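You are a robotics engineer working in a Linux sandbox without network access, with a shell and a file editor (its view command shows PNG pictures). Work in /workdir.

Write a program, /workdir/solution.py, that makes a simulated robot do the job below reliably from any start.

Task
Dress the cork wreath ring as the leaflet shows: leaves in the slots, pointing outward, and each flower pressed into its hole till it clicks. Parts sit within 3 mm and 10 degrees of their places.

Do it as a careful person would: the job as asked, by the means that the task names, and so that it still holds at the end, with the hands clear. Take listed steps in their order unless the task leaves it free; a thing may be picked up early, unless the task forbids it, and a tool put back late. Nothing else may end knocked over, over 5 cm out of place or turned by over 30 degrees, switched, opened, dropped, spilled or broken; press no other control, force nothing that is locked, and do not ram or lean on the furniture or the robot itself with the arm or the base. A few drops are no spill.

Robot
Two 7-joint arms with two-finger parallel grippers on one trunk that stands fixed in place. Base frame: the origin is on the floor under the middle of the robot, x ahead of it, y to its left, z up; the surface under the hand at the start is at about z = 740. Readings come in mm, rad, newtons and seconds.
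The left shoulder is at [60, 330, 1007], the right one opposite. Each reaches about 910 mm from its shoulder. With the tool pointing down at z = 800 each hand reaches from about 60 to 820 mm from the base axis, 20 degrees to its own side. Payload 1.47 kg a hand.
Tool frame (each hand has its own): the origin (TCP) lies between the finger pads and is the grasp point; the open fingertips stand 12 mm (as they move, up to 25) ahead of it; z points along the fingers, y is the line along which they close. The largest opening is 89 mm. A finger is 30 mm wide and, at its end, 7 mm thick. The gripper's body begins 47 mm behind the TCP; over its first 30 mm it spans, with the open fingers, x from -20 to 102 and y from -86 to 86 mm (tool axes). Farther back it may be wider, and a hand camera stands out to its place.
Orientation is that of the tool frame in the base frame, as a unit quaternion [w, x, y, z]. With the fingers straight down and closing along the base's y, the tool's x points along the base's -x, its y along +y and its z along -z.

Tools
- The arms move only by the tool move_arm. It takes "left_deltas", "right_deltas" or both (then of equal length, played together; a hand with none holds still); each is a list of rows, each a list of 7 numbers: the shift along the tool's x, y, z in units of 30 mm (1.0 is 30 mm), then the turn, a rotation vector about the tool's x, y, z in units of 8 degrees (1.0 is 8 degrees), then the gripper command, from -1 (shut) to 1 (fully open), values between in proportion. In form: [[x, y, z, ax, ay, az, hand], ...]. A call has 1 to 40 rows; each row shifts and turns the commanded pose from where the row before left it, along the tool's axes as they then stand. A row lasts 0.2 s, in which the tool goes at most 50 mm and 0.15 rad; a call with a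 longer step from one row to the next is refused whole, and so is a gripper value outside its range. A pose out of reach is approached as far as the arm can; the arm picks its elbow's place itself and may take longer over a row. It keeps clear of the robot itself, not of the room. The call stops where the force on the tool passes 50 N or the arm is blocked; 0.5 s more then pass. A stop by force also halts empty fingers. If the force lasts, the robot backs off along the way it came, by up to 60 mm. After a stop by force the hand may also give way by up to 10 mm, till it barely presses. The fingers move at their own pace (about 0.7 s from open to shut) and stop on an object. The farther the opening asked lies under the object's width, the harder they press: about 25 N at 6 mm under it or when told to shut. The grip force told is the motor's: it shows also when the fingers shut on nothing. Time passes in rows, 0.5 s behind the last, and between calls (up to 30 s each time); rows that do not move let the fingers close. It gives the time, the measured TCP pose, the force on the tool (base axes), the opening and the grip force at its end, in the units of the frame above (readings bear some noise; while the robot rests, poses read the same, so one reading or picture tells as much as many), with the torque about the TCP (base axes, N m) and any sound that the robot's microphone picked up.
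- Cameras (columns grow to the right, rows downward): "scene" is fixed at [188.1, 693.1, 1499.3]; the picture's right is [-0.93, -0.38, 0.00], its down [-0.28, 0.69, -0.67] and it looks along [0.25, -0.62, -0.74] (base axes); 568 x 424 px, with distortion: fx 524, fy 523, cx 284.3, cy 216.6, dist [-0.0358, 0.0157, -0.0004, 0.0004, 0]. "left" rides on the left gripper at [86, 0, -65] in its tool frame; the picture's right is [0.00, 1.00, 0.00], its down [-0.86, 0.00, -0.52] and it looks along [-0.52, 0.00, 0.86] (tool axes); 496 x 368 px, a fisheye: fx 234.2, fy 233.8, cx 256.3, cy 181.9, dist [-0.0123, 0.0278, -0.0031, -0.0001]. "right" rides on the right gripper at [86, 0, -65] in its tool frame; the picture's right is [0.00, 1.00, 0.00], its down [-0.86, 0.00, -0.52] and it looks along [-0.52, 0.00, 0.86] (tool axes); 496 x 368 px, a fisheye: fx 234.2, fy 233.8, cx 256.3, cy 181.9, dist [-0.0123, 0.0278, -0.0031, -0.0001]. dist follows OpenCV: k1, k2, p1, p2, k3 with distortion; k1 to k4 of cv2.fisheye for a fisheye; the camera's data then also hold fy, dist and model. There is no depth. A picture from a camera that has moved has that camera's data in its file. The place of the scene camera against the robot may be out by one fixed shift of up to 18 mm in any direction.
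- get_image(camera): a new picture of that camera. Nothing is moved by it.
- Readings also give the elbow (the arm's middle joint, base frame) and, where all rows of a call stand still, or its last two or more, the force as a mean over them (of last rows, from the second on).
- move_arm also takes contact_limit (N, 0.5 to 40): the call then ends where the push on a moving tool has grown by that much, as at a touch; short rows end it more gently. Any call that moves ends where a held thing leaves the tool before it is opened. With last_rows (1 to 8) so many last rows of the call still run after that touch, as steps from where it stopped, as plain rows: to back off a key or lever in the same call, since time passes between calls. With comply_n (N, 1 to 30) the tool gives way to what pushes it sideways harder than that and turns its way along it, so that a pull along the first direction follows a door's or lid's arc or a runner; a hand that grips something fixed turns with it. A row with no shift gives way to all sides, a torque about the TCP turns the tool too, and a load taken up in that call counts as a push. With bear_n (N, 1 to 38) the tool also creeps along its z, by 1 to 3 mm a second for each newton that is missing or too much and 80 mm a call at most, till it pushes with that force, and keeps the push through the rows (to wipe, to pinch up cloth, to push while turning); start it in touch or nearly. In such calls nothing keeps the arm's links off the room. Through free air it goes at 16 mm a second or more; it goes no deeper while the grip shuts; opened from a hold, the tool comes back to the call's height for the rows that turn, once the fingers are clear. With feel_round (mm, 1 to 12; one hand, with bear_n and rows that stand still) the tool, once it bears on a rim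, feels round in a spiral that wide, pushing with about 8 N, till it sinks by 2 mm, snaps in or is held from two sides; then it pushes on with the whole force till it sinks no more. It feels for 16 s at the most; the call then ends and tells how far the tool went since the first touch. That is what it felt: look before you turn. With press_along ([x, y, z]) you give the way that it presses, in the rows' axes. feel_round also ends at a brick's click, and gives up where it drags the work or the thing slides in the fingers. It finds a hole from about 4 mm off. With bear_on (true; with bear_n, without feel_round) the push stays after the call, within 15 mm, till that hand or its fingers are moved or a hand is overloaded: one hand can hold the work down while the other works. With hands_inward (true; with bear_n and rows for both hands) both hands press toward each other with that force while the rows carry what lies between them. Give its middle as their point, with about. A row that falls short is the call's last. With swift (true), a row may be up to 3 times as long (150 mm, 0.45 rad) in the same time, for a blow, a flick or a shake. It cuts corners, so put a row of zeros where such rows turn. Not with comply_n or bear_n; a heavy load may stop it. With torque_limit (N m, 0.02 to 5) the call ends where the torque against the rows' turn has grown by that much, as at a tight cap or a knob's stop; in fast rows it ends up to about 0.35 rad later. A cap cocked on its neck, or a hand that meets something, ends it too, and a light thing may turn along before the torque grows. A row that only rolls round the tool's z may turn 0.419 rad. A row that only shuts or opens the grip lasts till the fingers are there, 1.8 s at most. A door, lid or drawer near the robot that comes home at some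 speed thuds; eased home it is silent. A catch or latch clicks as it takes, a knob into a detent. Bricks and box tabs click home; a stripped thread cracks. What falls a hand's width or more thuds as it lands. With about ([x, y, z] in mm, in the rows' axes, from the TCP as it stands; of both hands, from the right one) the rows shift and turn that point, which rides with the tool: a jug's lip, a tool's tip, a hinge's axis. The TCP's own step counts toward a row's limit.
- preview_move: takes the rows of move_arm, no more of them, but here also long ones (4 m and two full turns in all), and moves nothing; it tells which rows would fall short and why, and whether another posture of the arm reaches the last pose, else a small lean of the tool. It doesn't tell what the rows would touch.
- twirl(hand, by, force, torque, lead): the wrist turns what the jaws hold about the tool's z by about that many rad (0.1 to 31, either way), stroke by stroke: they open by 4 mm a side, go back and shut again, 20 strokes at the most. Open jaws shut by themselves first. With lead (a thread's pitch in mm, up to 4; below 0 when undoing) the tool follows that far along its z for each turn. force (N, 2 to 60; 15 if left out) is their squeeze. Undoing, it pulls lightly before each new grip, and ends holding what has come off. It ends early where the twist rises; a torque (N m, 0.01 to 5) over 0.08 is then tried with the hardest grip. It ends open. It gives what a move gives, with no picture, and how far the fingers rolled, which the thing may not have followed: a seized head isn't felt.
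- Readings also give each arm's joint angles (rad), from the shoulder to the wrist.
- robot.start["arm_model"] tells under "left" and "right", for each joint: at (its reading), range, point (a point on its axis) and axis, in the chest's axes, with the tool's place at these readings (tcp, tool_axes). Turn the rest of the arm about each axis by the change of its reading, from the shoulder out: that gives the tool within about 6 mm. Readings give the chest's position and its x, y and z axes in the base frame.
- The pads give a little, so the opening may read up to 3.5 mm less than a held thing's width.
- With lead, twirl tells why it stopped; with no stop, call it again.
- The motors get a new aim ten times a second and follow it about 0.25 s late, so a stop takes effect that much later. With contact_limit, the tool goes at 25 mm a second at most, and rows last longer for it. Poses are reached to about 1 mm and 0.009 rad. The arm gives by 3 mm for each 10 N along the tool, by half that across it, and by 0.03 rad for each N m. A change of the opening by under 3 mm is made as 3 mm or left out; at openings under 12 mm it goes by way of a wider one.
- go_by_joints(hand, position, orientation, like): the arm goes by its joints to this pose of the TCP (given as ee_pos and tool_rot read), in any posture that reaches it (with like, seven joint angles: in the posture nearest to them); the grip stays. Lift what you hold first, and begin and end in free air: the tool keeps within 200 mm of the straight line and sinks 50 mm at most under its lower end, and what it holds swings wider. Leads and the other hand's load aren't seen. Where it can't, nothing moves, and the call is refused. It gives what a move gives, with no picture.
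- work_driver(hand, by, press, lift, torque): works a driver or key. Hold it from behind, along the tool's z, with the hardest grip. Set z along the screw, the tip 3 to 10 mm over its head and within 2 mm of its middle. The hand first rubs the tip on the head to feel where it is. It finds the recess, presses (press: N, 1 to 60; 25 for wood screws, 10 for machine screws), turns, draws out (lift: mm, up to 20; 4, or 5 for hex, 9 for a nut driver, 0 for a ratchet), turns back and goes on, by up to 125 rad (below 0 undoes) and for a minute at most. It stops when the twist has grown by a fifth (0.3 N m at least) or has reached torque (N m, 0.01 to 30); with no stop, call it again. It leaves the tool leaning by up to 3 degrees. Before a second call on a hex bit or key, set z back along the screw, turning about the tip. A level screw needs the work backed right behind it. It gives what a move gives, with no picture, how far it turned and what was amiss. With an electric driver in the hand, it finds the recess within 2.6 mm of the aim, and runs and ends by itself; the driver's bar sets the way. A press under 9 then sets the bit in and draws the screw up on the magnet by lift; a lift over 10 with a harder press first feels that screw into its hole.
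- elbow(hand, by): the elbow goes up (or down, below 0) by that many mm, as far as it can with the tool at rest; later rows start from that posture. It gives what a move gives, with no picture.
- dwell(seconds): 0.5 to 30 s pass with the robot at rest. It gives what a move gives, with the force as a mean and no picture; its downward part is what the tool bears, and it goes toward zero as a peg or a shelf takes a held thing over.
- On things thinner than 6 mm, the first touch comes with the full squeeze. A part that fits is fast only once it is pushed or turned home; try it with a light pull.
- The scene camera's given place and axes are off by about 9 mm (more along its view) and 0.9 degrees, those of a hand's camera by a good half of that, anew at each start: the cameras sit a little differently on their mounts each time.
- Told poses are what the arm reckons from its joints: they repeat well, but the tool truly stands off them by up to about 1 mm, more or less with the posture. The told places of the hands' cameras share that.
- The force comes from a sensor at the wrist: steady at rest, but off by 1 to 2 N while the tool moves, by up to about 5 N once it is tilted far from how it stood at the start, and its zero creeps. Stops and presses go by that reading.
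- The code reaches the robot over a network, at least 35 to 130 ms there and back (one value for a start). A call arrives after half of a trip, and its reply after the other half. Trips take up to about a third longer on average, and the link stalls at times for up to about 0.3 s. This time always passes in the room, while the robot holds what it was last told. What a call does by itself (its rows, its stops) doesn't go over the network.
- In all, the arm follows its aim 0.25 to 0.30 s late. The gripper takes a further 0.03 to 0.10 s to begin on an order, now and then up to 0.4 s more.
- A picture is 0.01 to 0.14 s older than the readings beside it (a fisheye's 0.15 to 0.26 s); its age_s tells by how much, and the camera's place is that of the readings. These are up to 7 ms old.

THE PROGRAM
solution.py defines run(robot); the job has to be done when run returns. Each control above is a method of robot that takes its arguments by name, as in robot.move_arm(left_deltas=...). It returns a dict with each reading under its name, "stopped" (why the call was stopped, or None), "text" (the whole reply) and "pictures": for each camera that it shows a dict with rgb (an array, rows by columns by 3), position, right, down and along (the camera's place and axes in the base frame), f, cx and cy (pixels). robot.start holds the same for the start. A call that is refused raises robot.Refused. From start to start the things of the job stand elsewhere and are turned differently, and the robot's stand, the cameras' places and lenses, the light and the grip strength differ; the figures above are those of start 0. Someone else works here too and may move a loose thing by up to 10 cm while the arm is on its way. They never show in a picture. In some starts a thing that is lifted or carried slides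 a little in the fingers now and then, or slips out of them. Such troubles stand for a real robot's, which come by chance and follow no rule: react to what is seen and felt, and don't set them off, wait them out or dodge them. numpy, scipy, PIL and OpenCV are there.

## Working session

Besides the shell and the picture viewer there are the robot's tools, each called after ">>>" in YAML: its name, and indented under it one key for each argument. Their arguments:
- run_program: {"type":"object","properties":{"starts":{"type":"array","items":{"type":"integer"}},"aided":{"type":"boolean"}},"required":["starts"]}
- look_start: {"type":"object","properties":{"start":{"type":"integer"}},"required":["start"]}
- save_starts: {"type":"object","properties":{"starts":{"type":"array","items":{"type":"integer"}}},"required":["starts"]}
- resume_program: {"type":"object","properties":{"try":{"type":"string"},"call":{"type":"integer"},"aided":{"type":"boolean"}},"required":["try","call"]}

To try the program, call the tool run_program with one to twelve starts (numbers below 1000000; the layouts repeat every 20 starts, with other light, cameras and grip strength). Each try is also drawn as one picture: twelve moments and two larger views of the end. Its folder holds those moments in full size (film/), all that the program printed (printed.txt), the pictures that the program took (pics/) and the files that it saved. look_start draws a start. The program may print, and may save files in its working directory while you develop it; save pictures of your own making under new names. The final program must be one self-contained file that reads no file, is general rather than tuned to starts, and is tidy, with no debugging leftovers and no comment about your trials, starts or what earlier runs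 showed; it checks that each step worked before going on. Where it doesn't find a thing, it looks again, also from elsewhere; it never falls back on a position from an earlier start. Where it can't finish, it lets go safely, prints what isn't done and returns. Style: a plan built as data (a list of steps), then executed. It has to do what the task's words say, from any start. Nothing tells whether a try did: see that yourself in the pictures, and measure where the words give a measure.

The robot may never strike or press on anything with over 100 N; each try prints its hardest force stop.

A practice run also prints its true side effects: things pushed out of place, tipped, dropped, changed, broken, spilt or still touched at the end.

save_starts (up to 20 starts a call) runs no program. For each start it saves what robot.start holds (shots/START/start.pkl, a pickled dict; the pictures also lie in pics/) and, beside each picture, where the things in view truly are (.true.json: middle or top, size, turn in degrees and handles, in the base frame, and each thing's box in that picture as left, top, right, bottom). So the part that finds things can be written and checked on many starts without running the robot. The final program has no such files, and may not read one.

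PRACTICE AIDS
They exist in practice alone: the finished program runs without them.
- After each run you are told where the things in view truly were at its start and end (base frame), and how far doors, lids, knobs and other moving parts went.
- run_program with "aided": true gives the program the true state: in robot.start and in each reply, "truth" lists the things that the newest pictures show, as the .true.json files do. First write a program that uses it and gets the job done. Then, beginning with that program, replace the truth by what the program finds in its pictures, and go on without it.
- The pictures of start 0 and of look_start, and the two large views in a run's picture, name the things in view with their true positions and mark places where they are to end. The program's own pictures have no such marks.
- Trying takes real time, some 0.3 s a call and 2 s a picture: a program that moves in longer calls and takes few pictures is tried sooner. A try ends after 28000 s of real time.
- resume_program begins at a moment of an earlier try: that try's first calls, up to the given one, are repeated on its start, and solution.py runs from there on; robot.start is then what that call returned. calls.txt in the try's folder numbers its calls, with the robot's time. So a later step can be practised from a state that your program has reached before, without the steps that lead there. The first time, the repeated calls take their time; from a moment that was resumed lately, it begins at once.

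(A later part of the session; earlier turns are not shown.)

>>> run_program:
  starts: [1001,7013,201,213,202,208,210,211,212,214,216,219]
  aided: true

```text
start 1001: the program ran to its end; ended at 1252 s after 856 calls; force stops 0; side effects: none; picture: runs/032_start1001/film.png
truly, at the start (base frame, mm): cork wreath ring middle [413.0, 34.0, 757.0], turned -97.0 degrees; leaf pick middle [296.0, 386.0, 759.0], turned 25.0 degrees; leaf pick middle [309.0, 282.0, 759.0], turned -92.0 degrees; leaf pick middle [264.0, 483.0, 747.0], turned 159.0 degrees; leaf pick middle [553.0, 467.0, 747.0], turned 7.0 degrees; leaf pick middle [433.0, 384.0, 759.0], turned -92.0 degrees; leaf pick middle [429.0, 278.0, 759.0], turned -92.0 degrees; leaf pick middle [493.0, 382.0, 759.0], turned -92.0 degrees; leaf pick middle [489.0, 275.0, 759.0], turned -92.0 degrees; paper rose middle [286.0, -466.0, 765.0], turned 82.0 degrees; paper poppy middle [496.0, -198.0, 769.0], turned -42.0 degrees; paper dahlia middle [385.0, -446.0, 765.0], turned -87.0 degrees; paper poppy middle [442.0, -356.0, 769.0], turned 38.0 degrees; paper rose middle [293.0, -373.0, 762.0], turned 97.0 degrees; paper dahlia middle [432.0, -282.0, 769.0], turned 118.0 degrees; paper poppy middle [476.0, -443.0, 765.0], turned -75.0 degrees
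truly, at the end (base frame, mm): cork wreath ring middle [417.0, 36.0, 757.0], turned -97.0 degrees; leaf pick middle [485.0, -87.0, 765.0], turned -61.0 degrees; leaf pick middle [433.0, 175.0, 765.0], turned 83.0 degrees; leaf pick middle [322.0, -67.0, 765.0], turned -133.0 degrees; leaf pick middle [400.0, -104.0, 765.0], turned -96.0 degrees; leaf pick middle [348.0, 158.0, 765.0], turned 119.0 degrees; leaf pick middle [544.0, -23.0, 765.0], turned -25.0 degrees; leaf pick middle [554.0, 63.0, 765.0], turned 11.0 degrees; leaf pick middle [512.0, 139.0, 765.0], turned 47.0 degrees; paper rose middle [513.0, 24.0, 775.0], turned -176.0 degrees; paper poppy middle [488.0, -30.0, 775.0], turned 9.0 degrees; paper dahlia middle [436.0, -59.0, 775.0], turned -72.0 degrees; paper poppy middle [457.0, 124.0, 775.0], turned 55.0 degrees; paper rose middle [332.0, -12.0, 775.0], turned -97.0 degrees; paper dahlia middle [501.0, 83.0, 775.0], turned -103.0 degrees; paper poppy middle [376.0, -52.0, 775.0], turned -95.0 degrees
The wreath is dressed.

start 7013: the program ran to its end; ended at 1328 s after 854 calls; force stops 0; side effects: none; picture: runs/032_start7013/film.png
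truly, at the start (base frame, mm): cork wreath ring middle [531.0, -52.0, 757.0], turned 9.0 degrees; leaf pick middle [404.0, 306.0, 759.0], turned -82.0 degrees; leaf pick middle [419.0, 200.0, 759.0], turned -82.0 degrees; leaf pick middle [474.0, 423.0, 747.0], turned -138.0 degrees; leaf pick middle [479.0, 208.0, 759.0], turned -82.0 degrees; leaf pick middle [540.0, 443.0, 751.0], turned 67.0 degrees; leaf pick middle [538.0, 216.0, 759.0], turned -82.0 degrees; leaf pick middle [583.0, 331.0, 759.0], turned -82.0 degrees; leaf pick middle [597.0, 225.0, 759.0], turned -82.0 degrees; paper rose middle [361.0, -381.0, 765.0], turned -80.0 degrees; paper poppy middle [580.0, -275.0, 769.0], turned -50.0 degrees; paper dahlia middle [359.0, -515.0, 765.0], turned 14.0 degrees; paper poppy middle [357.0, -270.0, 765.0], turned 156.0 degrees; paper rose middle [430.0, -275.0, 769.0], turned 70.0 degrees; paper dahlia middle [477.0, -513.0, 765.0], turned -32.0 degrees; paper poppy middle [574.0, -483.0, 756.0], turned -5.0 degrees
truly, at the end (base frame, mm): cork wreath ring middle [507.0, -28.0, 757.0], turned 9.0 degrees; leaf pick middle [444.0, 97.0, 765.0], turned 117.0 degrees; leaf pick middle [383.0, 36.0, 765.0], turned 153.0 degrees; leaf pick middle [368.0, -49.0, 765.0], turned -172.0 degrees; leaf pick middle [530.0, 110.0, 765.0], turned 81.0 degrees; leaf pick middle [407.0, -127.0, 765.0], turned -135.0 degrees; leaf pick middle [631.0, -93.0, 765.0], turned -28.0 degrees; leaf pick middle [646.0, -8.0, 765.0], turned 8.0 degrees; leaf pick middle [607.0, 70.0, 765.0], turned 44.0 degrees; paper rose middle [462.0, -114.0, 775.0], turned -103.0 degrees; paper poppy middle [552.0, 58.0, 775.0], turned 95.0 degrees; paper dahlia middle [439.0,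 41.0, 775.0], turned 100.0 degrees; paper poppy middle [411.0, -13.0, 775.0], turned 77.0 degrees; paper rose middle [493.0, 68.0, 775.0], turned 73.0 degrees; paper dahlia middle [420.0, -72.0, 775.0], turned 125.0 degrees; paper poppy middle [603.0, -44.0, 775.0], turned 165.0 degrees
put: the poppy is no longer where it was
The wreath is dressed.

start 201: the program ran to its end; ended at 1221 s after 804 calls; force stops 0; side effects: none; picture: runs/032_start201/film.png
truly, at the start (base frame, mm): cork wreath ring middle [413.0, 34.0, 757.0], turned -97.0 degrees; leaf pick middle [296.0, 386.0, 759.0], turned 25.0 degrees; leaf pick middle [309.0, 282.0, 759.0], turned -92.0 degrees; leaf pick middle [264.0, 483.0, 747.0], turned 159.0 degrees; leaf pick middle [553.0, 467.0, 747.0], turned 7.0 degrees; leaf pick middle [433.0, 384.0, 759.0], turned -92.0 degrees; leaf pick middle [429.0, 278.0, 759.0], turned -92.0 degrees; leaf pick middle [493.0, 382.0, 759.0], turned -92.0 degrees; leaf pick middle [489.0, 275.0, 759.0], turned -92.0 degrees; paper rose middle [286.0, -466.0, 765.0], turned 82.0 degrees; paper poppy middle [496.0, -198.0, 769.0], turned -42.0 degrees; paper dahlia middle [385.0, -446.0, 765.0], turned -87.0 degrees; paper poppy middle [442.0, -356.0, 769.0], turned 38.0 degrees; paper rose middle [293.0, -373.0, 762.0], turned 97.0 degrees; paper dahlia middle [432.0, -282.0, 769.0], turned 118.0 degrees; paper poppy middle [476.0, -443.0, 765.0], turned -75.0 degrees
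truly, at the end (base frame, mm): cork wreath ring middle [415.0, 37.0, 757.0], turned -97.0 degrees; leaf pick middle [484.0, -85.0, 765.0], turned -61.0 degrees; leaf pick middle [346.0, 159.0, 765.0], turned 120.0 degrees; leaf pick middle [319.0, -66.0, 765.0], turned -134.0 degrees; leaf pick middle [399.0, -102.0, 765.0], turned -97.0 degrees; leaf pick middle [510.0, 140.0, 765.0], turned 46.0 degrees; leaf pick middle [552.0, 65.0, 765.0], turned 11.0 degrees; leaf pick middle [542.0, -22.0, 765.0], turned -25.0 degrees; leaf pick middle [432.0, 177.0, 765.0], turned 84.0 degrees; paper rose middle [511.0, 26.0, 775.0], turned -176.0 degrees; paper poppy middle [456.0, 125.0, 775.0], turned -72.0 degrees; paper dahlia middle [434.0, -58.0, 775.0], turned -73.0 degrees; paper poppy middle [486.0, -29.0, 775.0], turned 75.0 degrees; paper rose middle [330.0, -10.0, 775.0], turned -96.0 degrees; paper dahlia middle [500.0, 84.0, 775.0], turned -104.0 degrees; paper poppy middle [374.0, -51.0, 775.0], turned -95.0 degrees
The wreath is dressed.

start 213: the program ran to its end; ended at 1209 s after 808 calls; force stops 0; side effects: none; picture: runs/032_start213/film.png
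truly, at the start (base frame, mm): cork wreath ring middle [531.0, -52.0, 757.0], turned 9.0 degrees; leaf pick middle [404.0, 306.0, 759.0], turned -82.0 degrees; leaf pick middle [419.0, 200.0, 759.0], turned -82.0 degrees; leaf pick middle [474.0, 423.0, 747.0], turned -138.0 degrees; leaf pick middle [479.0, 208.0, 759.0], turned -82.0 degrees; leaf pick middle [540.0, 443.0, 751.0], turned 67.0 degrees; leaf pick middle [538.0, 216.0, 759.0], turned -82.0 degrees; leaf pick middle [583.0, 331.0, 759.0], turned -82.0 degrees; leaf pick middle [597.0, 225.0, 759.0], turned -82.0 degrees; paper rose middle [361.0, -381.0, 765.0], turned -80.0 degrees; paper poppy middle [580.0, -275.0, 769.0], turned -50.0 degrees; paper dahlia middle [359.0, -515.0, 765.0], turned 14.0 degrees; paper poppy middle [357.0, -270.0, 765.0], turned 156.0 degrees; paper rose middle [430.0, -275.0, 769.0], turned 70.0 degrees; paper dahlia middle [477.0, -513.0, 765.0], turned -32.0 degrees; paper poppy middle [574.0, -483.0, 756.0], turned -5.0 degrees
truly, at the end (base frame, mm): cork wreath ring middle [508.0, -26.0, 757.0], turned 10.0 degrees; leaf pick middle [382.0, 35.0, 765.0], turned 154.0 degrees; leaf pick middle [635.0, -87.0, 765.0], turned -26.0 degrees; leaf pick middle [370.0, -50.0, 765.0], turned -170.0 degrees; leaf pick middle [647.0, -2.0, 765.0], turned 9.0 degrees; leaf pick middle [411.0, -127.0, 765.0], turned -133.0 degrees; leaf pick middle [528.0, 113.0, 765.0], turned 81.0 degrees; leaf pick middle [442.0, 98.0, 765.0], turned 118.0 degrees; leaf pick middle [606.0, 75.0, 765.0], turned 45.0 degrees; paper rose middle [466.0, -113.0, 775.0], turned -102.0 degrees; paper poppy middle [551.0, 62.0, 775.0], turned 95.0 degrees; paper dahlia middle [438.0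, 42.0, 775.0], turned 101.0 degrees; paper poppy middle [412.0, -12.0, 775.0], turned -127.0 degrees; paper rose middle [491.0, 70.0, 775.0], turned 75.0 degrees; paper dahlia middle [423.0, -71.0, 775.0], turned 126.0 degrees; paper poppy middle [605.0, -39.0, 775.0], turned 167.0 degrees
The wreath is dressed.

start 202: the program ran to its end; ended at 1192 s after 773 calls; force stops 0; side effects: none; picture: runs/032_start202/film.png
truly, at the start (base frame, mm): cork wreath ring middle [574.0, 136.0, 757.0], turned -176.0 degrees; leaf pick middle [398.0, 481.0, 759.0], turned -86.0 degrees; leaf pick middle [406.0, 374.0, 759.0], turned -86.0 degrees; leaf pick middle [670.0, 549.0, 747.0], turned 23.0 degrees; leaf pick middle [466.0, 378.0, 759.0], turned -86.0 degrees; leaf pick middle [518.0, 489.0, 759.0], turned -86.0 degrees; leaf pick middle [526.0, 382.0, 759.0], turned -86.0 degrees; leaf pick middle [578.0, 493.0, 759.0], turned -86.0 degrees; leaf pick middle [585.0, 386.0, 759.0], turned -86.0 degrees; paper rose middle [404.0, -350.0, 765.0], turned 47.0 degrees; paper poppy middle [400.0, -257.0, 765.0], turned -2.0 degrees; paper dahlia middle [444.0, -178.0, 769.0], turned -7.0 degrees; paper poppy middle [522.0, -250.0, 769.0], turned 33.0 degrees; paper rose middle [368.0, -96.0, 765.0], turned -155.0 degrees; paper dahlia middle [519.0, -175.0, 769.0], turned 113.0 degrees; paper poppy middle [510.0, -359.0, 765.0], turned -141.0 degrees
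truly, at the end (base frame, mm): cork wreath ring middle [457.0, 94.0, 757.0], turned -177.0 degrees; leaf pick middle [508.0, -36.0, 765.0], turned -65.0 degrees; leaf pick middle [421.0, -41.0, 765.0], turned -103.0 degrees; leaf pick middle [347.0, 6.0, 765.0], turned -141.0 degrees; leaf pick middle [316.0, 88.0, 765.0], turned -179.0 degrees; leaf pick middle [566.0, 182.0, 765.0], turned 38.0 degrees; leaf pick middle [340.0, 172.0, 765.0], turned 145.0 degrees; leaf pick middle [575.0, 20.0, 765.0], turned -28.0 degrees; leaf pick middle [597.0, 103.0, 765.0], turned 5.0 degrees; paper rose middle [396.0, 170.0, 775.0], turned -105.0 degrees; paper poppy middle [404.0, 13.0, 775.0], turned -59.0 degrees; paper dahlia middle [366.0, 60.0, 775.0], turned 100.0 degrees; paper poppy middle [550.0, 69.0, 775.0], turned -32.0 degrees; paper rose middle [461.0, -2.0, 775.0], turned 168.0 degrees; paper dahlia middle [517.0, 19.0, 775.0], turned 128.0 degrees; paper poppy middle [363.0, 120.0, 775.0], turned -53.0 degrees
The wreath is dressed.

start 208: the program ran to its end; ended at 1124 s after 745 calls; force stops 0; side effects: none; picture: runs/032_start208/film.png
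truly, at the start (base frame, mm): cork wreath ring middle [458.0, 58.0, 757.0], turned 9.0 degrees; leaf pick middle [320.0, 434.0, 759.0], turned -91.0 degrees; leaf pick middle [318.0, 327.0, 759.0], turned -91.0 degrees; leaf pick middle [507.0, 525.0, 747.0], turned -2.0 degrees; leaf pick middle [361.0, 523.0, 747.0], turned -20.0 degrees; leaf pick middle [440.0, 432.0, 759.0], turned -91.0 degrees; leaf pick middle [438.0, 325.0, 759.0], turned -91.0 degrees; leaf pick middle [500.0, 431.0, 759.0], turned -91.0 degrees; leaf pick middle [498.0, 324.0, 759.0], turned -91.0 degrees; paper rose middle [360.0, -357.0, 765.0], turned 21.0 degrees; paper poppy middle [499.0, -167.0, 769.0], turned -55.0 degrees; paper dahlia middle [520.0, -408.0, 765.0], turned -80.0 degrees; paper poppy middle [255.0, -298.0, 765.0], turned 111.0 degrees; paper rose middle [350.0, -153.0, 769.0], turned 65.0 degrees; paper dahlia middle [417.0, -234.0, 769.0], turned 105.0 degrees; paper poppy middle [485.0, -316.0, 769.0], turned 145.0 degrees
truly, at the end (base frame, mm): cork wreath ring middle [458.0, 59.0, 757.0], turned 9.0 degrees; leaf pick middle [583.0, -5.0, 765.0], turned -27.0 degrees; leaf pick middle [394.0, 184.0, 765.0], turned 117.0 degrees; leaf pick middle [359.0, -40.0, 765.0], turned -135.0 degrees; leaf pick middle [319.0, 37.0, 765.0], turned -172.0 degrees; leaf pick middle [557.0, 159.0, 765.0], turned 46.0 degrees; leaf pick middle [597.0, 81.0, 765.0], turned 9.0 degrees; leaf pick middle [333.0, 122.0, 765.0], turned 153.0 degrees; leaf pick middle [480.0, 198.0, 765.0], turned 81.0 degrees; paper rose middle [414.0, -27.0, 775.0], turned -21.0 degrees; paper poppy middle [554.0, 44.0, 775.0], turned -161.0 degrees; paper dahlia middle [372.0, 15.0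, 775.0], turned 92.0 degrees; paper poppy middle [362.0, 74.0, 775.0], turned -159.0 degrees; paper rose middle [527.0, -9.0, 775.0], turned 69.0 degrees; paper dahlia middle [545.0, 103.0, 775.0], turned 7.0 degrees; paper poppy middle [502.0, 146.0, 775.0], turned -73.0 degrees
The wreath is dressed.

start 210: the program ran to its end; ended at 1280 s after 844 calls; force stops 0; side effects: none; picture: runs/032_start210/film.png
truly, at the start (base frame, mm): cork wreath ring middle [511.0, 22.0, 757.0], turned -171.0 degrees; leaf pick middle [400.0, 397.0, 759.0], turned 6.0 degrees; leaf pick middle [415.0, 293.0, 759.0], turned -90.0 degrees; leaf pick middle [423.0, 499.0, 747.0], turned 43.0 degrees; leaf pick middle [475.0, 293.0, 759.0], turned -90.0 degrees; leaf pick middle [535.0, 400.0, 759.0], turned -90.0 degrees; leaf pick middle [535.0, 293.0, 759.0], turned -90.0 degrees; leaf pick middle [632.0, 415.0, 754.0], turned -107.0 degrees; leaf pick middle [610.0, 281.0, 759.0], turned 166.0 degrees; paper rose middle [358.0, -345.0, 765.0], turned -109.0 degrees; paper poppy middle [638.0, -203.0, 756.0], turned -102.0 degrees; paper dahlia middle [380.0, -466.0, 765.0], turned -130.0 degrees; paper poppy middle [463.0, -467.0, 765.0], turned 48.0 degrees; paper rose middle [355.0, -250.0, 765.0], turned 161.0 degrees; paper dahlia middle [505.0, -300.0, 769.0], turned 110.0 degrees; paper poppy middle [582.0, -443.0, 765.0], turned 89.0 degrees
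truly, at the end (base frame, mm): cork wreath ring middle [511.0, 23.0, 757.0], turned -171.0 degrees; leaf pick middle [611.0, 122.0, 765.0], turned 45.0 degrees; leaf pick middle [575.0, -101.0, 765.0], turned -63.0 degrees; leaf pick middle [372.0, 2.0, 765.0], turned -171.0 degrees; leaf pick middle [636.0, -41.0, 765.0], turned -27.0 degrees; leaf pick middle [386.0, 87.0, 765.0], turned 153.0 degrees; leaf pick middle [650.0, 45.0, 765.0], turned 9.0 degrees; leaf pick middle [412.0, -76.0, 765.0], turned -135.0 degrees; leaf pick middle [489.0, -115.0, 765.0], turned -99.0 degrees; paper rose middle [443.0, 92.0, 775.0], turned -53.0 degrees; paper poppy middle [467.0, -63.0, 775.0], turned 37.0 degrees; paper dahlia middle [425.0, -20.0, 775.0], turned 17.0 degrees; paper poppy middle [415.0, 39.0, 775.0], turned 154.0 degrees; paper rose middle [526.0, -72.0, 775.0], turned 144.0 degrees; paper dahlia middle [580.0, -45.0, 775.0], turned 144.0 degrees; paper poppy middle [607.0, 8.0, 775.0], turned 16.0 degrees
The wreath is dressed.

start 211: the program ran to its end; ended at 1321 s after 868 calls; force stops 0; side effects: none; picture: runs/032_start211/film.png
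truly, at the start (base frame, mm): cork wreath ring middle [454.0, 135.0, 757.0], turned -87.0 degrees; leaf pick middle [309.0, 494.0, 759.0], turned -92.0 degrees; leaf pick middle [306.0, 387.0, 759.0], turned -92.0 degrees; leaf pick middle [524.0, 575.0, 747.0], turned -6.0 degrees; leaf pick middle [428.0, 558.0, 747.0], turned 10.0 degrees; leaf pick middle [429.0, 491.0, 759.0], turned -92.0 degrees; leaf pick middle [426.0, 384.0, 759.0], turned -92.0 degrees; leaf pick middle [489.0, 489.0, 759.0], turned -92.0 degrees; leaf pick middle [486.0, 382.0, 759.0], turned -92.0 degrees; paper rose middle [394.0, -343.0, 765.0], turned 81.0 degrees; paper poppy middle [480.0, -125.0, 769.0], turned -50.0 degrees; paper dahlia middle [272.0, -209.0, 756.0], turned -76.0 degrees; paper poppy middle [255.0, -288.0, 765.0], turned -177.0 degrees; paper rose middle [319.0, -333.0, 756.0], turned 173.0 degrees; paper dahlia middle [405.0, -200.0, 769.0], turned 110.0 degrees; paper poppy middle [488.0, -340.0, 765.0], turned 72.0 degrees
truly, at the end (base frame, mm): cork wreath ring middle [428.0, 128.0, 757.0], turned -86.0 degrees; leaf pick middle [559.0, 180.0, 765.0], turned 22.0 degrees; leaf pick middle [517.0, 20.0, 765.0], turned -50.0 degrees; leaf pick middle [437.0, -12.0, 765.0], turned -86.0 degrees; leaf pick middle [352.0, 10.0, 765.0], turned -122.0 degrees; leaf pick middle [338.0, 237.0, 765.0], turned 129.0 degrees; leaf pick middle [419.0, 269.0, 765.0], turned 93.0 degrees; leaf pick middle [563.0, 93.0, 765.0], turned -14.0 degrees; leaf pick middle [504.0, 247.0, 765.0], turned 57.0 degrees; paper rose middle [346.0, 180.0, 775.0], turned -52.0 degrees; paper poppy middle [452.0, 222.0, 775.0], turned 77.0 degrees; paper dahlia middle [463.0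, 38.0, 775.0], turned -65.0 degrees; paper poppy middle [404.0, 34.0, 775.0], turned 159.0 degrees; paper rose middle [353.0, 66.0, 775.0], turned -146.0 degrees; paper dahlia middle [502.0, 190.0, 775.0], turned 68.0 degrees; paper poppy middle [510.0, 76.0, 775.0], turned -40.0 degrees
The wreath is dressed.

start 212: the program ran to its end; ended at 1196 s after 802 calls; force stops 0; side effects: none; picture: runs/032_start212/film.png
truly, at the start (base frame, mm): cork wreath ring middle [563.0, -22.0, 757.0], turned 57.0 degrees; leaf pick middle [449.0, 351.0, 759.0], turned 7.0 degrees; leaf pick middle [465.0, 243.0, 759.0], turned -90.0 degrees; leaf pick middle [525.0, 350.0, 759.0], turned -90.0 degrees; leaf pick middle [718.0, 390.0, 747.0], turned 44.0 degrees; leaf pick middle [585.0, 350.0, 759.0], turned -90.0 degrees; leaf pick middle [585.0, 243.0, 759.0], turned -90.0 degrees; leaf pick middle [645.0, 350.0, 759.0], turned -90.0 degrees; leaf pick middle [645.0, 243.0, 759.0], turned -90.0 degrees; paper rose middle [655.0, -475.0, 765.0], turned 27.0 degrees; paper poppy middle [654.0, -270.0, 769.0], turned -51.0 degrees; paper dahlia middle [502.0, -342.0, 769.0], turned -11.0 degrees; paper poppy middle [577.0, -343.0, 769.0], turned 173.0 degrees; paper rose middle [504.0, -267.0, 769.0], turned 69.0 degrees; paper dahlia middle [411.0, -321.0, 765.0], turned -6.0 degrees; paper poppy middle [466.0, -503.0, 765.0], turned 77.0 degrees
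truly, at the end (base frame, mm): cork wreath ring middle [563.0, -21.0, 757.0], turned 59.0 degrees; leaf pick middle [692.0, 34.0, 765.0], turned 23.0 degrees; leaf pick middle [635.0, 99.0, 765.0], turned 59.0 degrees; leaf pick middle [575.0, -161.0, 765.0], turned -85.0 degrees; leaf pick middle [434.0, -77.0, 765.0], turned -157.0 degrees; leaf pick middle [491.0, -141.0, 765.0], turned -121.0 degrees; leaf pick middle [471.0, 85.0, 765.0], turned 131.0 degrees; leaf pick middle [426.0, 10.0, 765.0], turned 167.0 degrees; leaf pick middle [550.0, 119.0, 765.0], turned 95.0 degrees; paper rose middle [479.0, 29.0, 775.0], turned 54.0 degrees; paper poppy middle [636.0, 43.0, 775.0], turned 24.0 degrees; paper dahlia middle [584.0, 74.0, 775.0], turned 141.0 degrees; paper poppy middle [524.0, 68.0, 775.0], turned 5.0 degrees; paper rose middle [601.0, -110.0, 775.0], turned 53.0 degrees; paper dahlia middle [466.0, -30.0, 775.0], turned 98.0 degrees; paper poppy middle [490.0, -85.0, 775.0], turned 46.0 degrees
put: the rose is no longer where it was
The wreath is dressed.

start 214: the program ran to its end; ended at 1290 s after 865 calls; force stops 0; side effects: none; picture: runs/032_start214/film.png
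truly, at the start (base frame, mm): cork wreath ring middle [439.0, 124.0, 757.0], turned 174.0 degrees; leaf pick middle [357.0, 492.0, 759.0], turned -92.0 degrees; leaf pick middle [353.0, 385.0, 759.0], turned -92.0 degrees; leaf pick middle [314.0, 579.0, 747.0], turned 166.0 degrees; leaf pick middle [412.0, 383.0, 759.0], turned -92.0 degrees; leaf pick middle [477.0, 487.0, 759.0], turned -92.0 degrees; leaf pick middle [472.0, 380.0, 759.0], turned -92.0 degrees; leaf pick middle [575.0, 573.0, 747.0], turned 133.0 degrees; leaf pick middle [599.0, 426.0, 751.0], turned 104.0 degrees; paper rose middle [346.0, -247.0, 765.0], turned 86.0 degrees; paper poppy middle [554.0, -107.0, 769.0], turned -53.0 degrees; paper dahlia middle [393.0, -355.0, 765.0], turned -54.0 degrees; paper poppy middle [474.0, -342.0, 765.0], turned -31.0 degrees; paper rose middle [404.0, -100.0, 769.0], turned 67.0 degrees; paper dahlia middle [476.0, -178.0, 769.0], turned 107.0 degrees; paper poppy middle [311.0, -174.0, 765.0], turned -31.0 degrees
truly, at the end (base frame, mm): cork wreath ring middle [423.0, 102.0, 757.0], turned 174.0 degrees; leaf pick middle [563.0, 87.0, 765.0], turned -5.0 degrees; leaf pick middle [545.0, 172.0, 765.0], turned 31.0 degrees; leaf pick middle [301.0, 33.0, 765.0], turned -150.0 degrees; leaf pick middle [320.0, 197.0, 765.0], turned 137.0 degrees; leaf pick middle [284.0, 118.0, 765.0], turned 174.0 degrees; leaf pick middle [527.0, 8.0, 765.0], turned -42.0 degrees; leaf pick middle [452.0, -35.0, 765.0], turned -77.0 degrees; leaf pick middle [365.0, -26.0, 765.0], turned -114.0 degrees; paper rose middle [412.0, 6.0, 775.0], turned 56.0 degrees; paper poppy middle [512.0, 62.0, 775.0], turned 174.0 degrees; paper dahlia middle [328.0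, 83.0, 775.0], turned 57.0 degrees; paper poppy middle [358.0, 31.0, 775.0], turned -167.0 degrees; paper rose middle [376.0, 187.0, 775.0], turned -122.0 degrees; paper dahlia middle [471.0, 18.0, 775.0], turned 112.0 degrees; paper poppy middle [335.0, 142.0, 775.0], turned 4.0 degrees
put: the poppy is no longer where it was
The wreath is dressed.

start 216: the program ran to its end; ended at 1731 s after 1136 calls; force stops 0; side effects: none; picture: runs/032_start216/film.png
truly, at the start (base frame, mm): cork wreath ring middle [491.0, -34.0, 757.0], turned -19.0 degrees; leaf pick middle [407.0, 339.0, 759.0], turned -90.0 degrees; leaf pick middle [406.0, 232.0, 759.0], turned -90.0 degrees; leaf pick middle [654.0, 335.0, 747.0], turned -103.0 degrees; leaf pick middle [452.0, 451.0, 747.0], turned 98.0 degrees; leaf pick middle [527.0, 339.0, 759.0], turned -90.0 degrees; leaf pick middle [526.0, 232.0, 759.0], turned -90.0 degrees; leaf pick middle [587.0, 338.0, 759.0], turned -90.0 degrees; leaf pick middle [616.0, 255.0, 754.0], turned -137.0 degrees; paper rose middle [367.0, -386.0, 756.0], turned 98.0 degrees; paper poppy middle [575.0, -261.0, 769.0], turned -50.0 degrees; paper dahlia middle [634.0, -419.0, 756.0], turned 79.0 degrees; paper poppy middle [500.0, -411.0, 769.0], turned 30.0 degrees; paper rose middle [367.0, -315.0, 756.0], turned 30.0 degrees; paper dahlia middle [500.0, -336.0, 769.0], turned 110.0 degrees; paper poppy middle [619.0, -511.0, 765.0], turned 179.0 degrees
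truly, at the end (base frame, mm): cork wreath ring middle [493.0, -30.0, 757.0], turned -20.0 degrees; leaf pick middle [497.0, 111.0, 765.0], turned 88.0 degrees; leaf pick middle [359.0, -69.0, 765.0], turned -163.0 degrees; leaf pick middle [361.0, 17.0, 765.0], turned 162.0 degrees; leaf pick middle [414.0, 86.0, 765.0], turned 125.0 degrees; leaf pick middle [628.0, 10.0, 765.0], turned 18.0 degrees; leaf pick middle [625.0, -77.0, 765.0], turned -20.0 degrees; leaf pick middle [579.0, 81.0, 765.0], turned 52.0 degrees; leaf pick middle [573.0, -145.0, 765.0], turned -56.0 degrees; paper rose middle [521.0, -123.0, 775.0], turned 112.0 degrees; paper poppy middle [573.0, 25.0, 775.0], turned -110.0 degrees; paper dahlia middle [396.0, -27.0, 775.0], turned -5.0 degrees; paper poppy middle [570.0, -89.0, 775.0], turned 87.0 degrees; paper rose middle [413.0, -84.0, 775.0], turned -51.0 degrees; paper dahlia middle [590.0, -33.0, 775.0], turned -172.0 degrees; paper poppy middle [417.0, 29.0, 775.0], turned -72.0 degrees
put: the left arm did not get through: stopped in row 5 (left hand): the held thing left the tool; the commanded pose is now the measured one
put: slot 1 and the leaf could not be lined up
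The wreath is dressed.

start 219: the program ran to its end; ended at 1188 s after 809 calls; force stops 0; side effects: none; picture: runs/032_start219/film.png
truly, at the start (base frame, mm): cork wreath ring middle [454.0, 4.0, 757.0], turned 148.0 degrees; leaf pick middle [365.0, 400.0, 759.0], turned -90.0 degrees; leaf pick middle [291.0, 261.0, 751.0], turned -86.0 degrees; leaf pick middle [343.0, 475.0, 747.0], turned -45.0 degrees; leaf pick middle [425.0, 293.0, 759.0], turned -90.0 degrees; leaf pick middle [485.0, 400.0, 759.0], turned -90.0 degrees; leaf pick middle [485.0, 293.0, 759.0], turned -90.0 degrees; leaf pick middle [648.0, 415.0, 751.0], turned -28.0 degrees; leaf pick middle [545.0, 293.0, 759.0], turned -90.0 degrees; paper rose middle [305.0, -368.0, 765.0], turned 63.0 degrees; paper poppy middle [392.0, -462.0, 765.0], turned 44.0 degrees; paper dahlia middle [380.0, -300.0, 769.0], turned -10.0 degrees; paper poppy middle [455.0, -375.0, 769.0], turned 30.0 degrees; paper rose middle [380.0, -225.0, 769.0], turned 70.0 degrees; paper dahlia middle [306.0, -236.0, 765.0], turned 66.0 degrees; paper poppy middle [537.0, -424.0, 765.0], turned -53.0 degrees
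truly, at the end (base frame, mm): cork wreath ring middle [456.0, 8.0, 757.0], turned 148.0 degrees; leaf pick middle [508.0, -122.0, 765.0], turned -68.0 degrees; leaf pick middle [422.0, -128.0, 765.0], turned -104.0 degrees; leaf pick middle [315.0, -1.0, 765.0], turned -175.0 degrees; leaf pick middle [575.0, -66.0, 765.0], turned -32.0 degrees; leaf pick middle [337.0, 83.0, 765.0], turned 148.0 degrees; leaf pick middle [596.0, 18.0, 765.0], turned 4.0 degrees; leaf pick middle [348.0, -82.0, 765.0], turned -140.0 degrees; leaf pick middle [403.0, 139.0, 765.0], turned 112.0 degrees; paper rose middle [404.0, -74.0, 775.0], turned 34.0 degrees; paper poppy middle [366.0, -28.0, 775.0], turned -178.0 degrees; paper dahlia middle [362.0, 32.0, 775.0], turned 74.0 degrees; paper poppy middle [394.0, 83.0, 775.0], turned 81.0 degrees; paper rose middle [449.0, 105.0, 775.0], turned 69.0 degrees; paper dahlia middle [463.0, -88.0, 775.0], turned 45.0 degrees; paper poppy middle [518.0, -66.0, 775.0], turned -9.0 degrees
The wreath is dressed.
```

```bash
cd /workdir; ls; grep -E "REFUSED|SHORT|TROUBLE|ELBOW" runs/032*/log.txt | head -40; echo; cat runs/032_start216/printed.txt | head -40
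```

```text
__pycache__
build.py
cal0.py
close.pkl
e.py
e1.py
final.py
final_v1.py
fits.pkl
kin.py
lens.pkl
lib0.py
lv.py
meas.py
mont.py
o0.txt
o1.txt
off.py
pics
pv.py
runs
shots
show.py
sol.py
sol_old.py
solution.py
src
start0
stats.py
sub.py
t1.py
t10.py
t11.py
t12.py
t13.py
t14.py
t15.py
t16.py
t17.py
t18.py
t19.py
t2.py
t20.py
t21.py
t22.py
t23.py
t24.py
t25.py
t26.py
t27.py
t28.py
t29.py
t3.py
t30.py
t31.py
t32.py
t33.py
t34.py
t35.py
t36.py
t37.py
t38.py
t39.py
t4.py
t40.py
t41.py
t42.py
t43.py
t44.py
t45.py
t46.py
t47.py
t48.py
t49.py
t5.py
t50.py
t51.py
t52.py
t53.py
t54.py
t55.py
t56.py
t57.py
t58.py
t59.py
t6.py
t7.py
t8.py
t9.py
tail1.py
tail2.py
tail3.py
tail4.py
tail5.py
tail6.py
tail7.py
truth.py
v
vis0.py
runs/032_start1001/log.txt:608s p72 ELBOW [458.0 37.2 1016.6] [-45.1 -0.1 0.0] (1.59 -0.37 -1.10 2.28 0.57 0.73 -3.06) (0.38 -0.14 0.00 2.23 0.94 0.95 2.96)
runs/032_start1001/log.txt:633s p74 ELBOW [430.4 9.3 956.0] [7.4 -0.0 36.1] (-1.26 -0.17 1.91 2.02 0.31 1.01 3.01) (0.70 0.06 0.00 2.03 0.12 0.97 -2.96)
runs/032_start1001/log.txt:635s p74 ELBOW [432.2 15.3 951.1] [0.2 0.1 36.6] (-1.32 -0.33 1.95 1.91 0.34 1.13 3.01) (0.75 0.14 0.00 1.92 0.00 1.08 -2.96)
runs/032_start1001/log.txt:637s p74 ELBOW [412.4 6.2 938.4] [0.0 0.2 78.1] (-1.26 -0.22 1.96 2.02 0.23 1.06 2.37) (0.76 0.09 0.00 2.02 0.00 1.03 2.54)
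runs/032_start1001/log.txt:640s p74 ELBOW [395.8 -6.5 926.8] [0.2 -0.0 119.3] (-1.26 -0.07 2.01 2.13 0.07 0.98 1.77) (0.77 0.03 0.00 2.13 0.00 0.98 1.82)
runs/032_start1001/log.txt:643s p74 ELBOW [377.7 -17.2 914.6] [0.1 -0.0 160.7] (-1.19 0.05 1.98 2.22 -0.06 0.94 1.16) (0.78 -0.02 0.00 2.22 0.00 0.94 1.11)
runs/032_start1001/log.txt:645s p74 ELBOW [359.3 -28.0 902.2] [0.1 -0.0 -158.0] (-1.24 0.15 2.05 2.31 -0.17 0.90 0.54) (0.79 -0.07 0.00 2.31 0.00 0.89 0.41)
runs/032_start1001/log.txt:648s p74 ELBOW [348.5 -34.1 895.1] [0.0 0.0 -133.1] (-1.78 0.11 2.59 2.36 -0.07 0.87 0.04) (0.80 -0.09 0.00 2.36 0.00 0.87 -0.02)
runs/032_start211/log.txt:663s p75 ELBOW [481.6 87.7 1016.3] [-45.0 -0.0 0.0] (1.61 -0.45 -1.24 2.24 0.43 0.80 -3.06) (0.23 -0.11 0.00 2.19 0.91 1.06 2.90)
runs/032_start211/log.txt:687s p77 ELBOW [452.5 63.0 957.8] [7.6 -0.0 35.9] (1.41 0.29 -0.74 1.81 0.35 1.05 3.05) (0.75 0.22 0.00 1.81 0.11 1.01 -2.96)
runs/032_start211/log.txt:689s p77 ELBOW [455.7 65.3 949.6] [-0.1 0.1 36.4] (1.51 0.45 -0.87 1.68 0.36 1.19 3.05) (0.79 0.31 0.00 1.69 -0.00 1.14 -2.96)
runs/032_start212/log.txt:684s p86 TROUBLE put the rose is no longer where it was 
runs/032_start214/log.txt:886s p108 TROUBLE put the poppy is no longer where it was 
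runs/032_start216/log.txt:193s p29 TROUBLE put the left arm did not get through: stopped in row 5 (left hand): the held thing left the tool; the commanded pose is now the measured one 
runs/032_start216/log.txt:635s p82 TROUBLE put slot 1 and the leaf could not be lined up 
runs/032_start7013/log.txt:979s p112 TROUBLE put the poppy is no longer where it was 

put: the left arm did not get through: stopped in row 5 (left hand): the held thing left the tool; the commanded pose is now the measured one
put: slot 1 and the leaf could not be lined up
The wreath is dressed.
```

```bash
cd /workdir; wc -l runs/032_start216/log.txt; grep -n -i -B25 -A25 "lined up" runs/032_start216/log.txt | cut -c1-220 | head -120
```

```text
291 runs/032_start216/log.txt
84-547s p73   push 6 [-0.3 -0.3 -0.5] [1.1 -0.3 0.2] False
85-550s p74 held [-0.9 -0.2 -0.7] [-0.0 6.0 0.5]
86-550s p74 try slot 1 4
87-556s p74   push 3 [0.6 0.3 -1.1] [1.4 0.7 -0.1] False
88-558s p74   push 6 [1.7 0.1 -1.6] [1.4 0.2 0.3] False
89-560s p74   push 6 [1.3 0.3 -1.6] [1.4 0.4 0.9] False
90-563s p75 held [-1.1 0.7 -1.1] [0.1 11.0 -1.0]
91-563s p75 try slot 1 5
92-569s p75   push 3 [0.5 1.0 -1.7] [2.2 0.8 1.0] False
93-571s p75   push 6 [0.6 0.9 -1.8] [2.4 0.1 1.1] False
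94-574s p76 held [-0.1 0.3 -0.8] [0.4 8.0 -6.0]
95-574s p76 try slot 1 6
96-581s p76   push 3 [1.2 -0.8 -2.0] [2.3 1.1 1.4] False
97-583s p76   push 6 [1.5 -0.7 -2.1] [2.5 1.0 1.6] False
98-586s p77 held [0.7 -0.2 -0.1] [-0.0 1.0 4.5]
99-586s p77 UNSEEN True False
100-588s p78 held [1.2 0.5 -0.0] [0.0 0.0 -0.5]
101-588s p78 UNSEEN True False
102-608s p79 ring [489.9 -29.8] -108.21
103-631s p80 held [0.4 -0.2 0.0] [-0.0 -0.0 0.5]
104-631s p80 UNSEEN True False
105-633s p81 held [-0.6 0.1 -0.0] [0.0 -0.0 -0.0]
106-633s p81 UNSEEN True False
107-635s p82 held [0.4 -0.2 0.0] [0.0 0.0 -0.0]
108-635s p82 UNSEEN True False
109:635s p82 TROUBLE put slot 1 and the leaf could not be lined up 
110-654s p82 laid [492.5 250.0 772.1] 18.00 180.00 -5.01
111-665s p83 ring [489.8 -29.8] -108.20
112-705s p91 board [495.0 280.0] 0.00 0.76
113-705s p91 board [502.5 -335.0] 0.00 0.75
114-705s p91 loose ((l [612.0 255.0] 0) (l [450.0 450.0] 0) (l [525.0 230.0] 0) (l [432.0 220.0] 0) (r [578.0 -335.0] 0) (r [365.0 -382.0] 0) (r [365.0 -315.0] 0) (p [620.0 -512.0] 0) (p [578.0 -260.0] 0) (p [500.0 -415.
115-705s p91 viewpoints 0.00 1.00 0 180
116-728s p94 part leaf [528.3 235.9 763.8] 90.25 -0.96 178.08 0.90 None
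117-728s p94 viewpoints 0.00 1.00 0 180
118-740s p97 part leaf [429.6 227.2 764.0] 92.80 -0.96 -128.62 0.93 None
119-740s p97 viewpoints 0.00 1.00 0 150
120-749s p100 part leaf [634.1 273.9 754.0] 0.26 0.00 -137.62 0.95 (1.74 [0.2 -0.2 -137.6])
121-755s p101 still 0.99 [0.2 -0.2 -137.6] 1.74
122-759s p101 grip 14.10 [0.6 0.9 -0.5] [-0.4 0.0 0.4]
123-774s p102 held [0.5 1.2 0.1] [0.0 -1.0 2.0]
124-774s p102 try slot 1 0
125-782s p102   push 3 [0.1 0.3 -12.2] [0.6 0.6 -0.1] False
126-785s p103 check [0.9 0.1 0.0] [0.0 -0.0 -0.0] 1.00
127-785s p103 viewpoints 0.00 1.00 0 300
128-797s p106 part leaf [455.5 427.3 753.0] 17.79 -0.01 98.54 0.97 (0.48 [-17.6 -2.6 98.5])
129-807s p107 still 0.94 [-17.6 -2.6 98.5] 0.48
130-811s p107 grip 14.10 [1.1 0.9 0.4] [0.3 -0.2 0.2]
131-826s p108 held [1.4 -0.8 0.1] [0.0 -1.0 0.5]
132-826s p108 try slot 6 0
133-833s p108   push 3 [0.2 0.3 -1.6] [0.5 1.2 -0.5] False
134-834s p108   push 6 [0.0 0.0 -2.7] [0.6 0.9 -0.4] False
```

```bash
cd /workdir; sed -n 1,110p runs/032_start216/log.txt | cut -c1-200
```

```text
14s p0 ring [489.5 -26.8] -109.12
31s p5 calib left [-5.1 -3.9 -0.9 -0.0 0.3 -0.2 0.0] 0.14 (17 17 15 17 17) [490.7 -31.6] -108.82
41s p6 ring [491.3 -38.8] -109.69
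58s p11 calib right [-6.8 4.2 3.8 0.2 0.3 -0.2 0.0] 0.14 (17 17 14 16 16) [492.0 -32.8] -109.37
96s p19 board [495.0 280.0] 0.00 0.75
96s p19 board [502.5 -335.0] 0.00 0.75
96s p19 loose ((l [525.0 338.0] 0) (l [405.0 230.0] 0) (l [405.0 338.0] 0) (l [585.0 338.0] 0) (l [525.0 232.0] 0) (l [610.0 252.0] 0) (l [648.0 330.0] 0) (l [450.0 448.0] 0) (r [578.0 -335.0] 0) (r [
96s p19 viewpoints 0.00 1.00 0 60
110s p22 part leaf [526.4 365.1 758.3] 0.21 -0.00 -89.59 0.98 (0.63 [-0.2 -0.0 -89.6])
119s p23 still 0.97 [-0.2 -0.0 -89.6] 0.63
123s p23 grip 14.10 [0.2 0.2 -0.5] [0.0 -0.2 -0.0]
149s p24 held [3.6 0.9 0.5] [-0.6 -4.0 -17.0]
149s p24 try slot 3 0
157s p24   push 3 [1.1 0.8 -10.7] [-0.8 0.0 -0.8] False
159s p24   push 5 [1.0 0.3 -11.8] [-0.4 -0.3 -0.4] False
161s p24   push 8 [1.1 0.1 -12.1] [-3.9 1.7 6.1] False
164s p25 check [1.4 0.2 -0.0] [0.0 -0.0 1.4] 0.98
164s p25 viewpoints 0.00 1.00 0 60
175s p28 part leaf [406.0 258.7 759.1] 0.76 -0.01 -90.04 0.98 (0.50 [0.3 -0.0 -90.0])
184s p29 still 1.00 [0.3 -0.0 -90.0] 0.50
189s p29 grip 14.10 [0.2 0.1 -0.4] [-0.3 -0.0 0.2]
193s p29 TROUBLE put the left arm did not get through: stopped in row 5 (left hand): the held thing left the tool; the commanded pose is now the measured one 
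201s p30 ring [490.5 -31.3] -108.69
249s p40 board [495.0 280.0] 0.00 0.77
249s p40 board [502.5 -335.0] 0.00 0.74
249s p40 loose ((l [588.0 338.0] 0) (l [525.0 230.0] 0) (l [405.0 338.0] 0) (l [612.0 255.0] 0) (l [648.0 330.0] 0) (l [450.0 448.0] 0) (l [432.0 220.0] 0) (r [578.0 -335.0] 0) (r [362.0 -382.0] 0) (r
249s p40 viewpoints 0.00 1.00 0 180
267s p43 part leaf [586.1 364.9 758.4] 0.53 0.01 -90.37 0.95 (0.55 [-0.2 0.0 -90.4])
274s p44 still 0.99 [-0.2 0.0 -90.4] 0.55
278s p44 grip 14.10 [0.4 0.7 -0.3] [-0.2 0.3 -0.4]
300s p45 held [3.1 0.3 0.3] [0.0 -2.0 0.5]
300s p45 try slot 4 0
306s p45   push 3 [0.3 -0.1 -1.9] [0.8 1.2 0.2] False
309s p45   push 6 [-0.4 -0.0 -9.2] [0.8 1.0 -0.4] False
311s p45   push 5 [-0.2 -0.1 -12.3] [0.9 1.5 -0.1] False
314s p46 check [1.1 0.2 0.0] [0.0 -0.0 -0.4] 0.99
314s p46 viewpoints 0.00 1.00 0 90
324s p49 part leaf [525.9 258.8 757.9] 1.05 0.01 -89.93 0.98 (0.99 [-1.0 -0.0 -89.9])
332s p50 still 0.96 [-1.0 -0.0 -89.9] 0.99
337s p50 grip 14.10 [0.5 0.6 -0.2] [-0.6 -0.0 -0.1]
363s p51 held [3.1 1.3 0.1] [-0.0 -1.0 -1.0]
363s p51 try slot 2 0
369s p51   push 3 [0.9 0.2 -2.0] [1.8 0.0 0.1] False
372s p51   push 6 [-0.1 -0.0 -9.4] [0.8 0.6 -0.4] False
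375s p51   push 5 [0.4 -0.3 -12.8] [0.4 0.5 3.4] False
378s p52 check [1.0 -0.1 0.0] [0.0 -0.0 -0.1] 0.99
378s p52 viewpoints 0.00 1.00 0 60
389s p55 part leaf [406.3 365.5 759.0] 0.94 -0.01 -90.00 0.97 (0.41 [-0.4 -0.0 -90.0])
397s p56 still 0.99 [-0.4 -0.0 -90.0] 0.41
402s p56 grip 14.10 [0.3 0.7 -0.5] [0.4 0.5 0.3]
422s p57 held [3.1 -0.3 0.3] [-0.2 -2.0 -11.0]
422s p57 try slot 5 0
428s p57   push 3 [0.3 -0.3 -1.8] [0.7 1.2 0.4] False
429s p57   push 6 [-0.0 0.1 -2.1] [0.3 0.6 -0.3] False
433s p58 held [0.1 -0.9 0.2] [0.0 -2.0 0.5]
433s p58 try slot 5 1
438s p58   push 3 [1.1 -0.0 -1.2] [0.6 0.0 0.2] False
441s p58   push 6 [1.2 0.3 -8.4] [1.6 -1.5 1.7] False
444s p58   push 5 [1.5 0.7 -12.1] [0.6 -0.6 0.1] False
446s p59 check [1.4 0.7 0.0] [0.0 -0.0 -0.7] 0.99
446s p59 viewpoints 0.00 1.00 0 120
458s p62 part leaf [430.2 227.5 764.0] 89.79 -0.97 -129.67 0.92 None
458s p62 viewpoints 0.00 1.00 0 120
467s p65 part leaf [633.5 275.2 752.9] 0.78 0.01 -136.11 0.95 None
467s p65 viewpoints 0.00 1.00 0 120
476s p68 part leaf [657.6 361.5 751.7] 16.35 -0.01 -102.12 0.98 (0.37 [16.0 -3.4 -102.1])
484s p69 still 0.92 [16.0 -3.4 -102.1] 0.37
489s p69 grip 14.10 [0.5 0.4 -0.5] [0.2 -0.4 0.1]
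505s p70 held [3.6 1.0 -0.0] [-0.0 0.0 0.5]
505s p70 try slot 1 0
512s p70   push 3 [0.2 0.1 -2.3] [0.8 0.5 0.0] False
514s p70   push 6 [0.3 0.3 -2.6] [1.0 0.1 0.3] False
517s p71 held [-0.5 0.1 -0.3] [-0.0 3.0 0.0]
517s p71 try slot 1 1
523s p71   push 3 [1.5 -0.5 -2.6] [1.2 0.4 0.6] False
526s p71   push 6 [1.7 -0.4 -3.1] [0.7 0.8 0.5] False
529s p72 held [-1.7 -0.1 0.6] [-0.0 -5.0 -0.5]
529s p72 try slot 1 2
534s p72   push 3 [0.0 0.2 0.4] [0.9 0.6 -0.1] False
537s p72   push 6 [0.2 0.2 0.3] [1.0 -0.1 0.5] False
540s p73 held [-0.4 -0.0 -0.3] [0.0 3.0 -1.0]
540s p73 try slot 1 3
545s p73   push 3 [-1.0 -0.4 -0.1] [1.0 0.3 0.1] False
547s p73   push 6 [-0.3 -0.3 -0.5] [1.1 -0.3 0.2] False
550s p74 held [-0.9 -0.2 -0.7] [-0.0 6.0 0.5]
550s p74 try slot 1 4
556s p74   push 3 [0.6 0.3 -1.1] [1.4 0.7 -0.1] False
558s p74   push 6 [1.7 0.1 -1.6] [1.4 0.2 0.3] False
560s p74   push 6 [1.3 0.3 -1.6] [1.4 0.4 0.9] False
563s p75 held [-1.1 0.7 -1.1] [0.1 11.0 -1.0]
563s p75 try slot 1 5
569s p75   push 3 [0.5 1.0 -1.7] [2.2 0.8 1.0] False
571s p75   push 6 [0.6 0.9 -1.8] [2.4 0.1 1.1] False
574s p76 held [-0.1 0.3 -0.8] [0.4 8.0 -6.0]
574s p76 try slot 1 6
581s p76   push 3 [1.2 -0.8 -2.0] [2.3 1.1 1.4] False
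583s p76   push 6 [1.5 -0.7 -2.1] [2.5 1.0 1.6] False
586s p77 held [0.7 -0.2 -0.1] [-0.0 1.0 4.5]
586s p77 UNSEEN True False
588s p78 held [1.2 0.5 -0.0] [0.0 0.0 -0.5]
588s p78 UNSEEN True False
608s p79 ring [489.9 -29.8] -108.21
631s p80 held [0.4 -0.2 0.0] [-0.0 -0.0 0.5]
631s p80 UNSEEN True False
633s p81 held [-0.6 0.1 -0.0] [0.0 -0.0 -0.0]
633s p81 UNSEEN True False
635s p82 held [0.4 -0.2 0.0] [0.0 0.0 -0.0]
635s p82 UNSEEN True False
635s p82 TROUBLE put slot 1 and the leaf could not be lined up 
654s p82 laid [492.5 250.0 772.1] 18.00 180.00 -5.01
```

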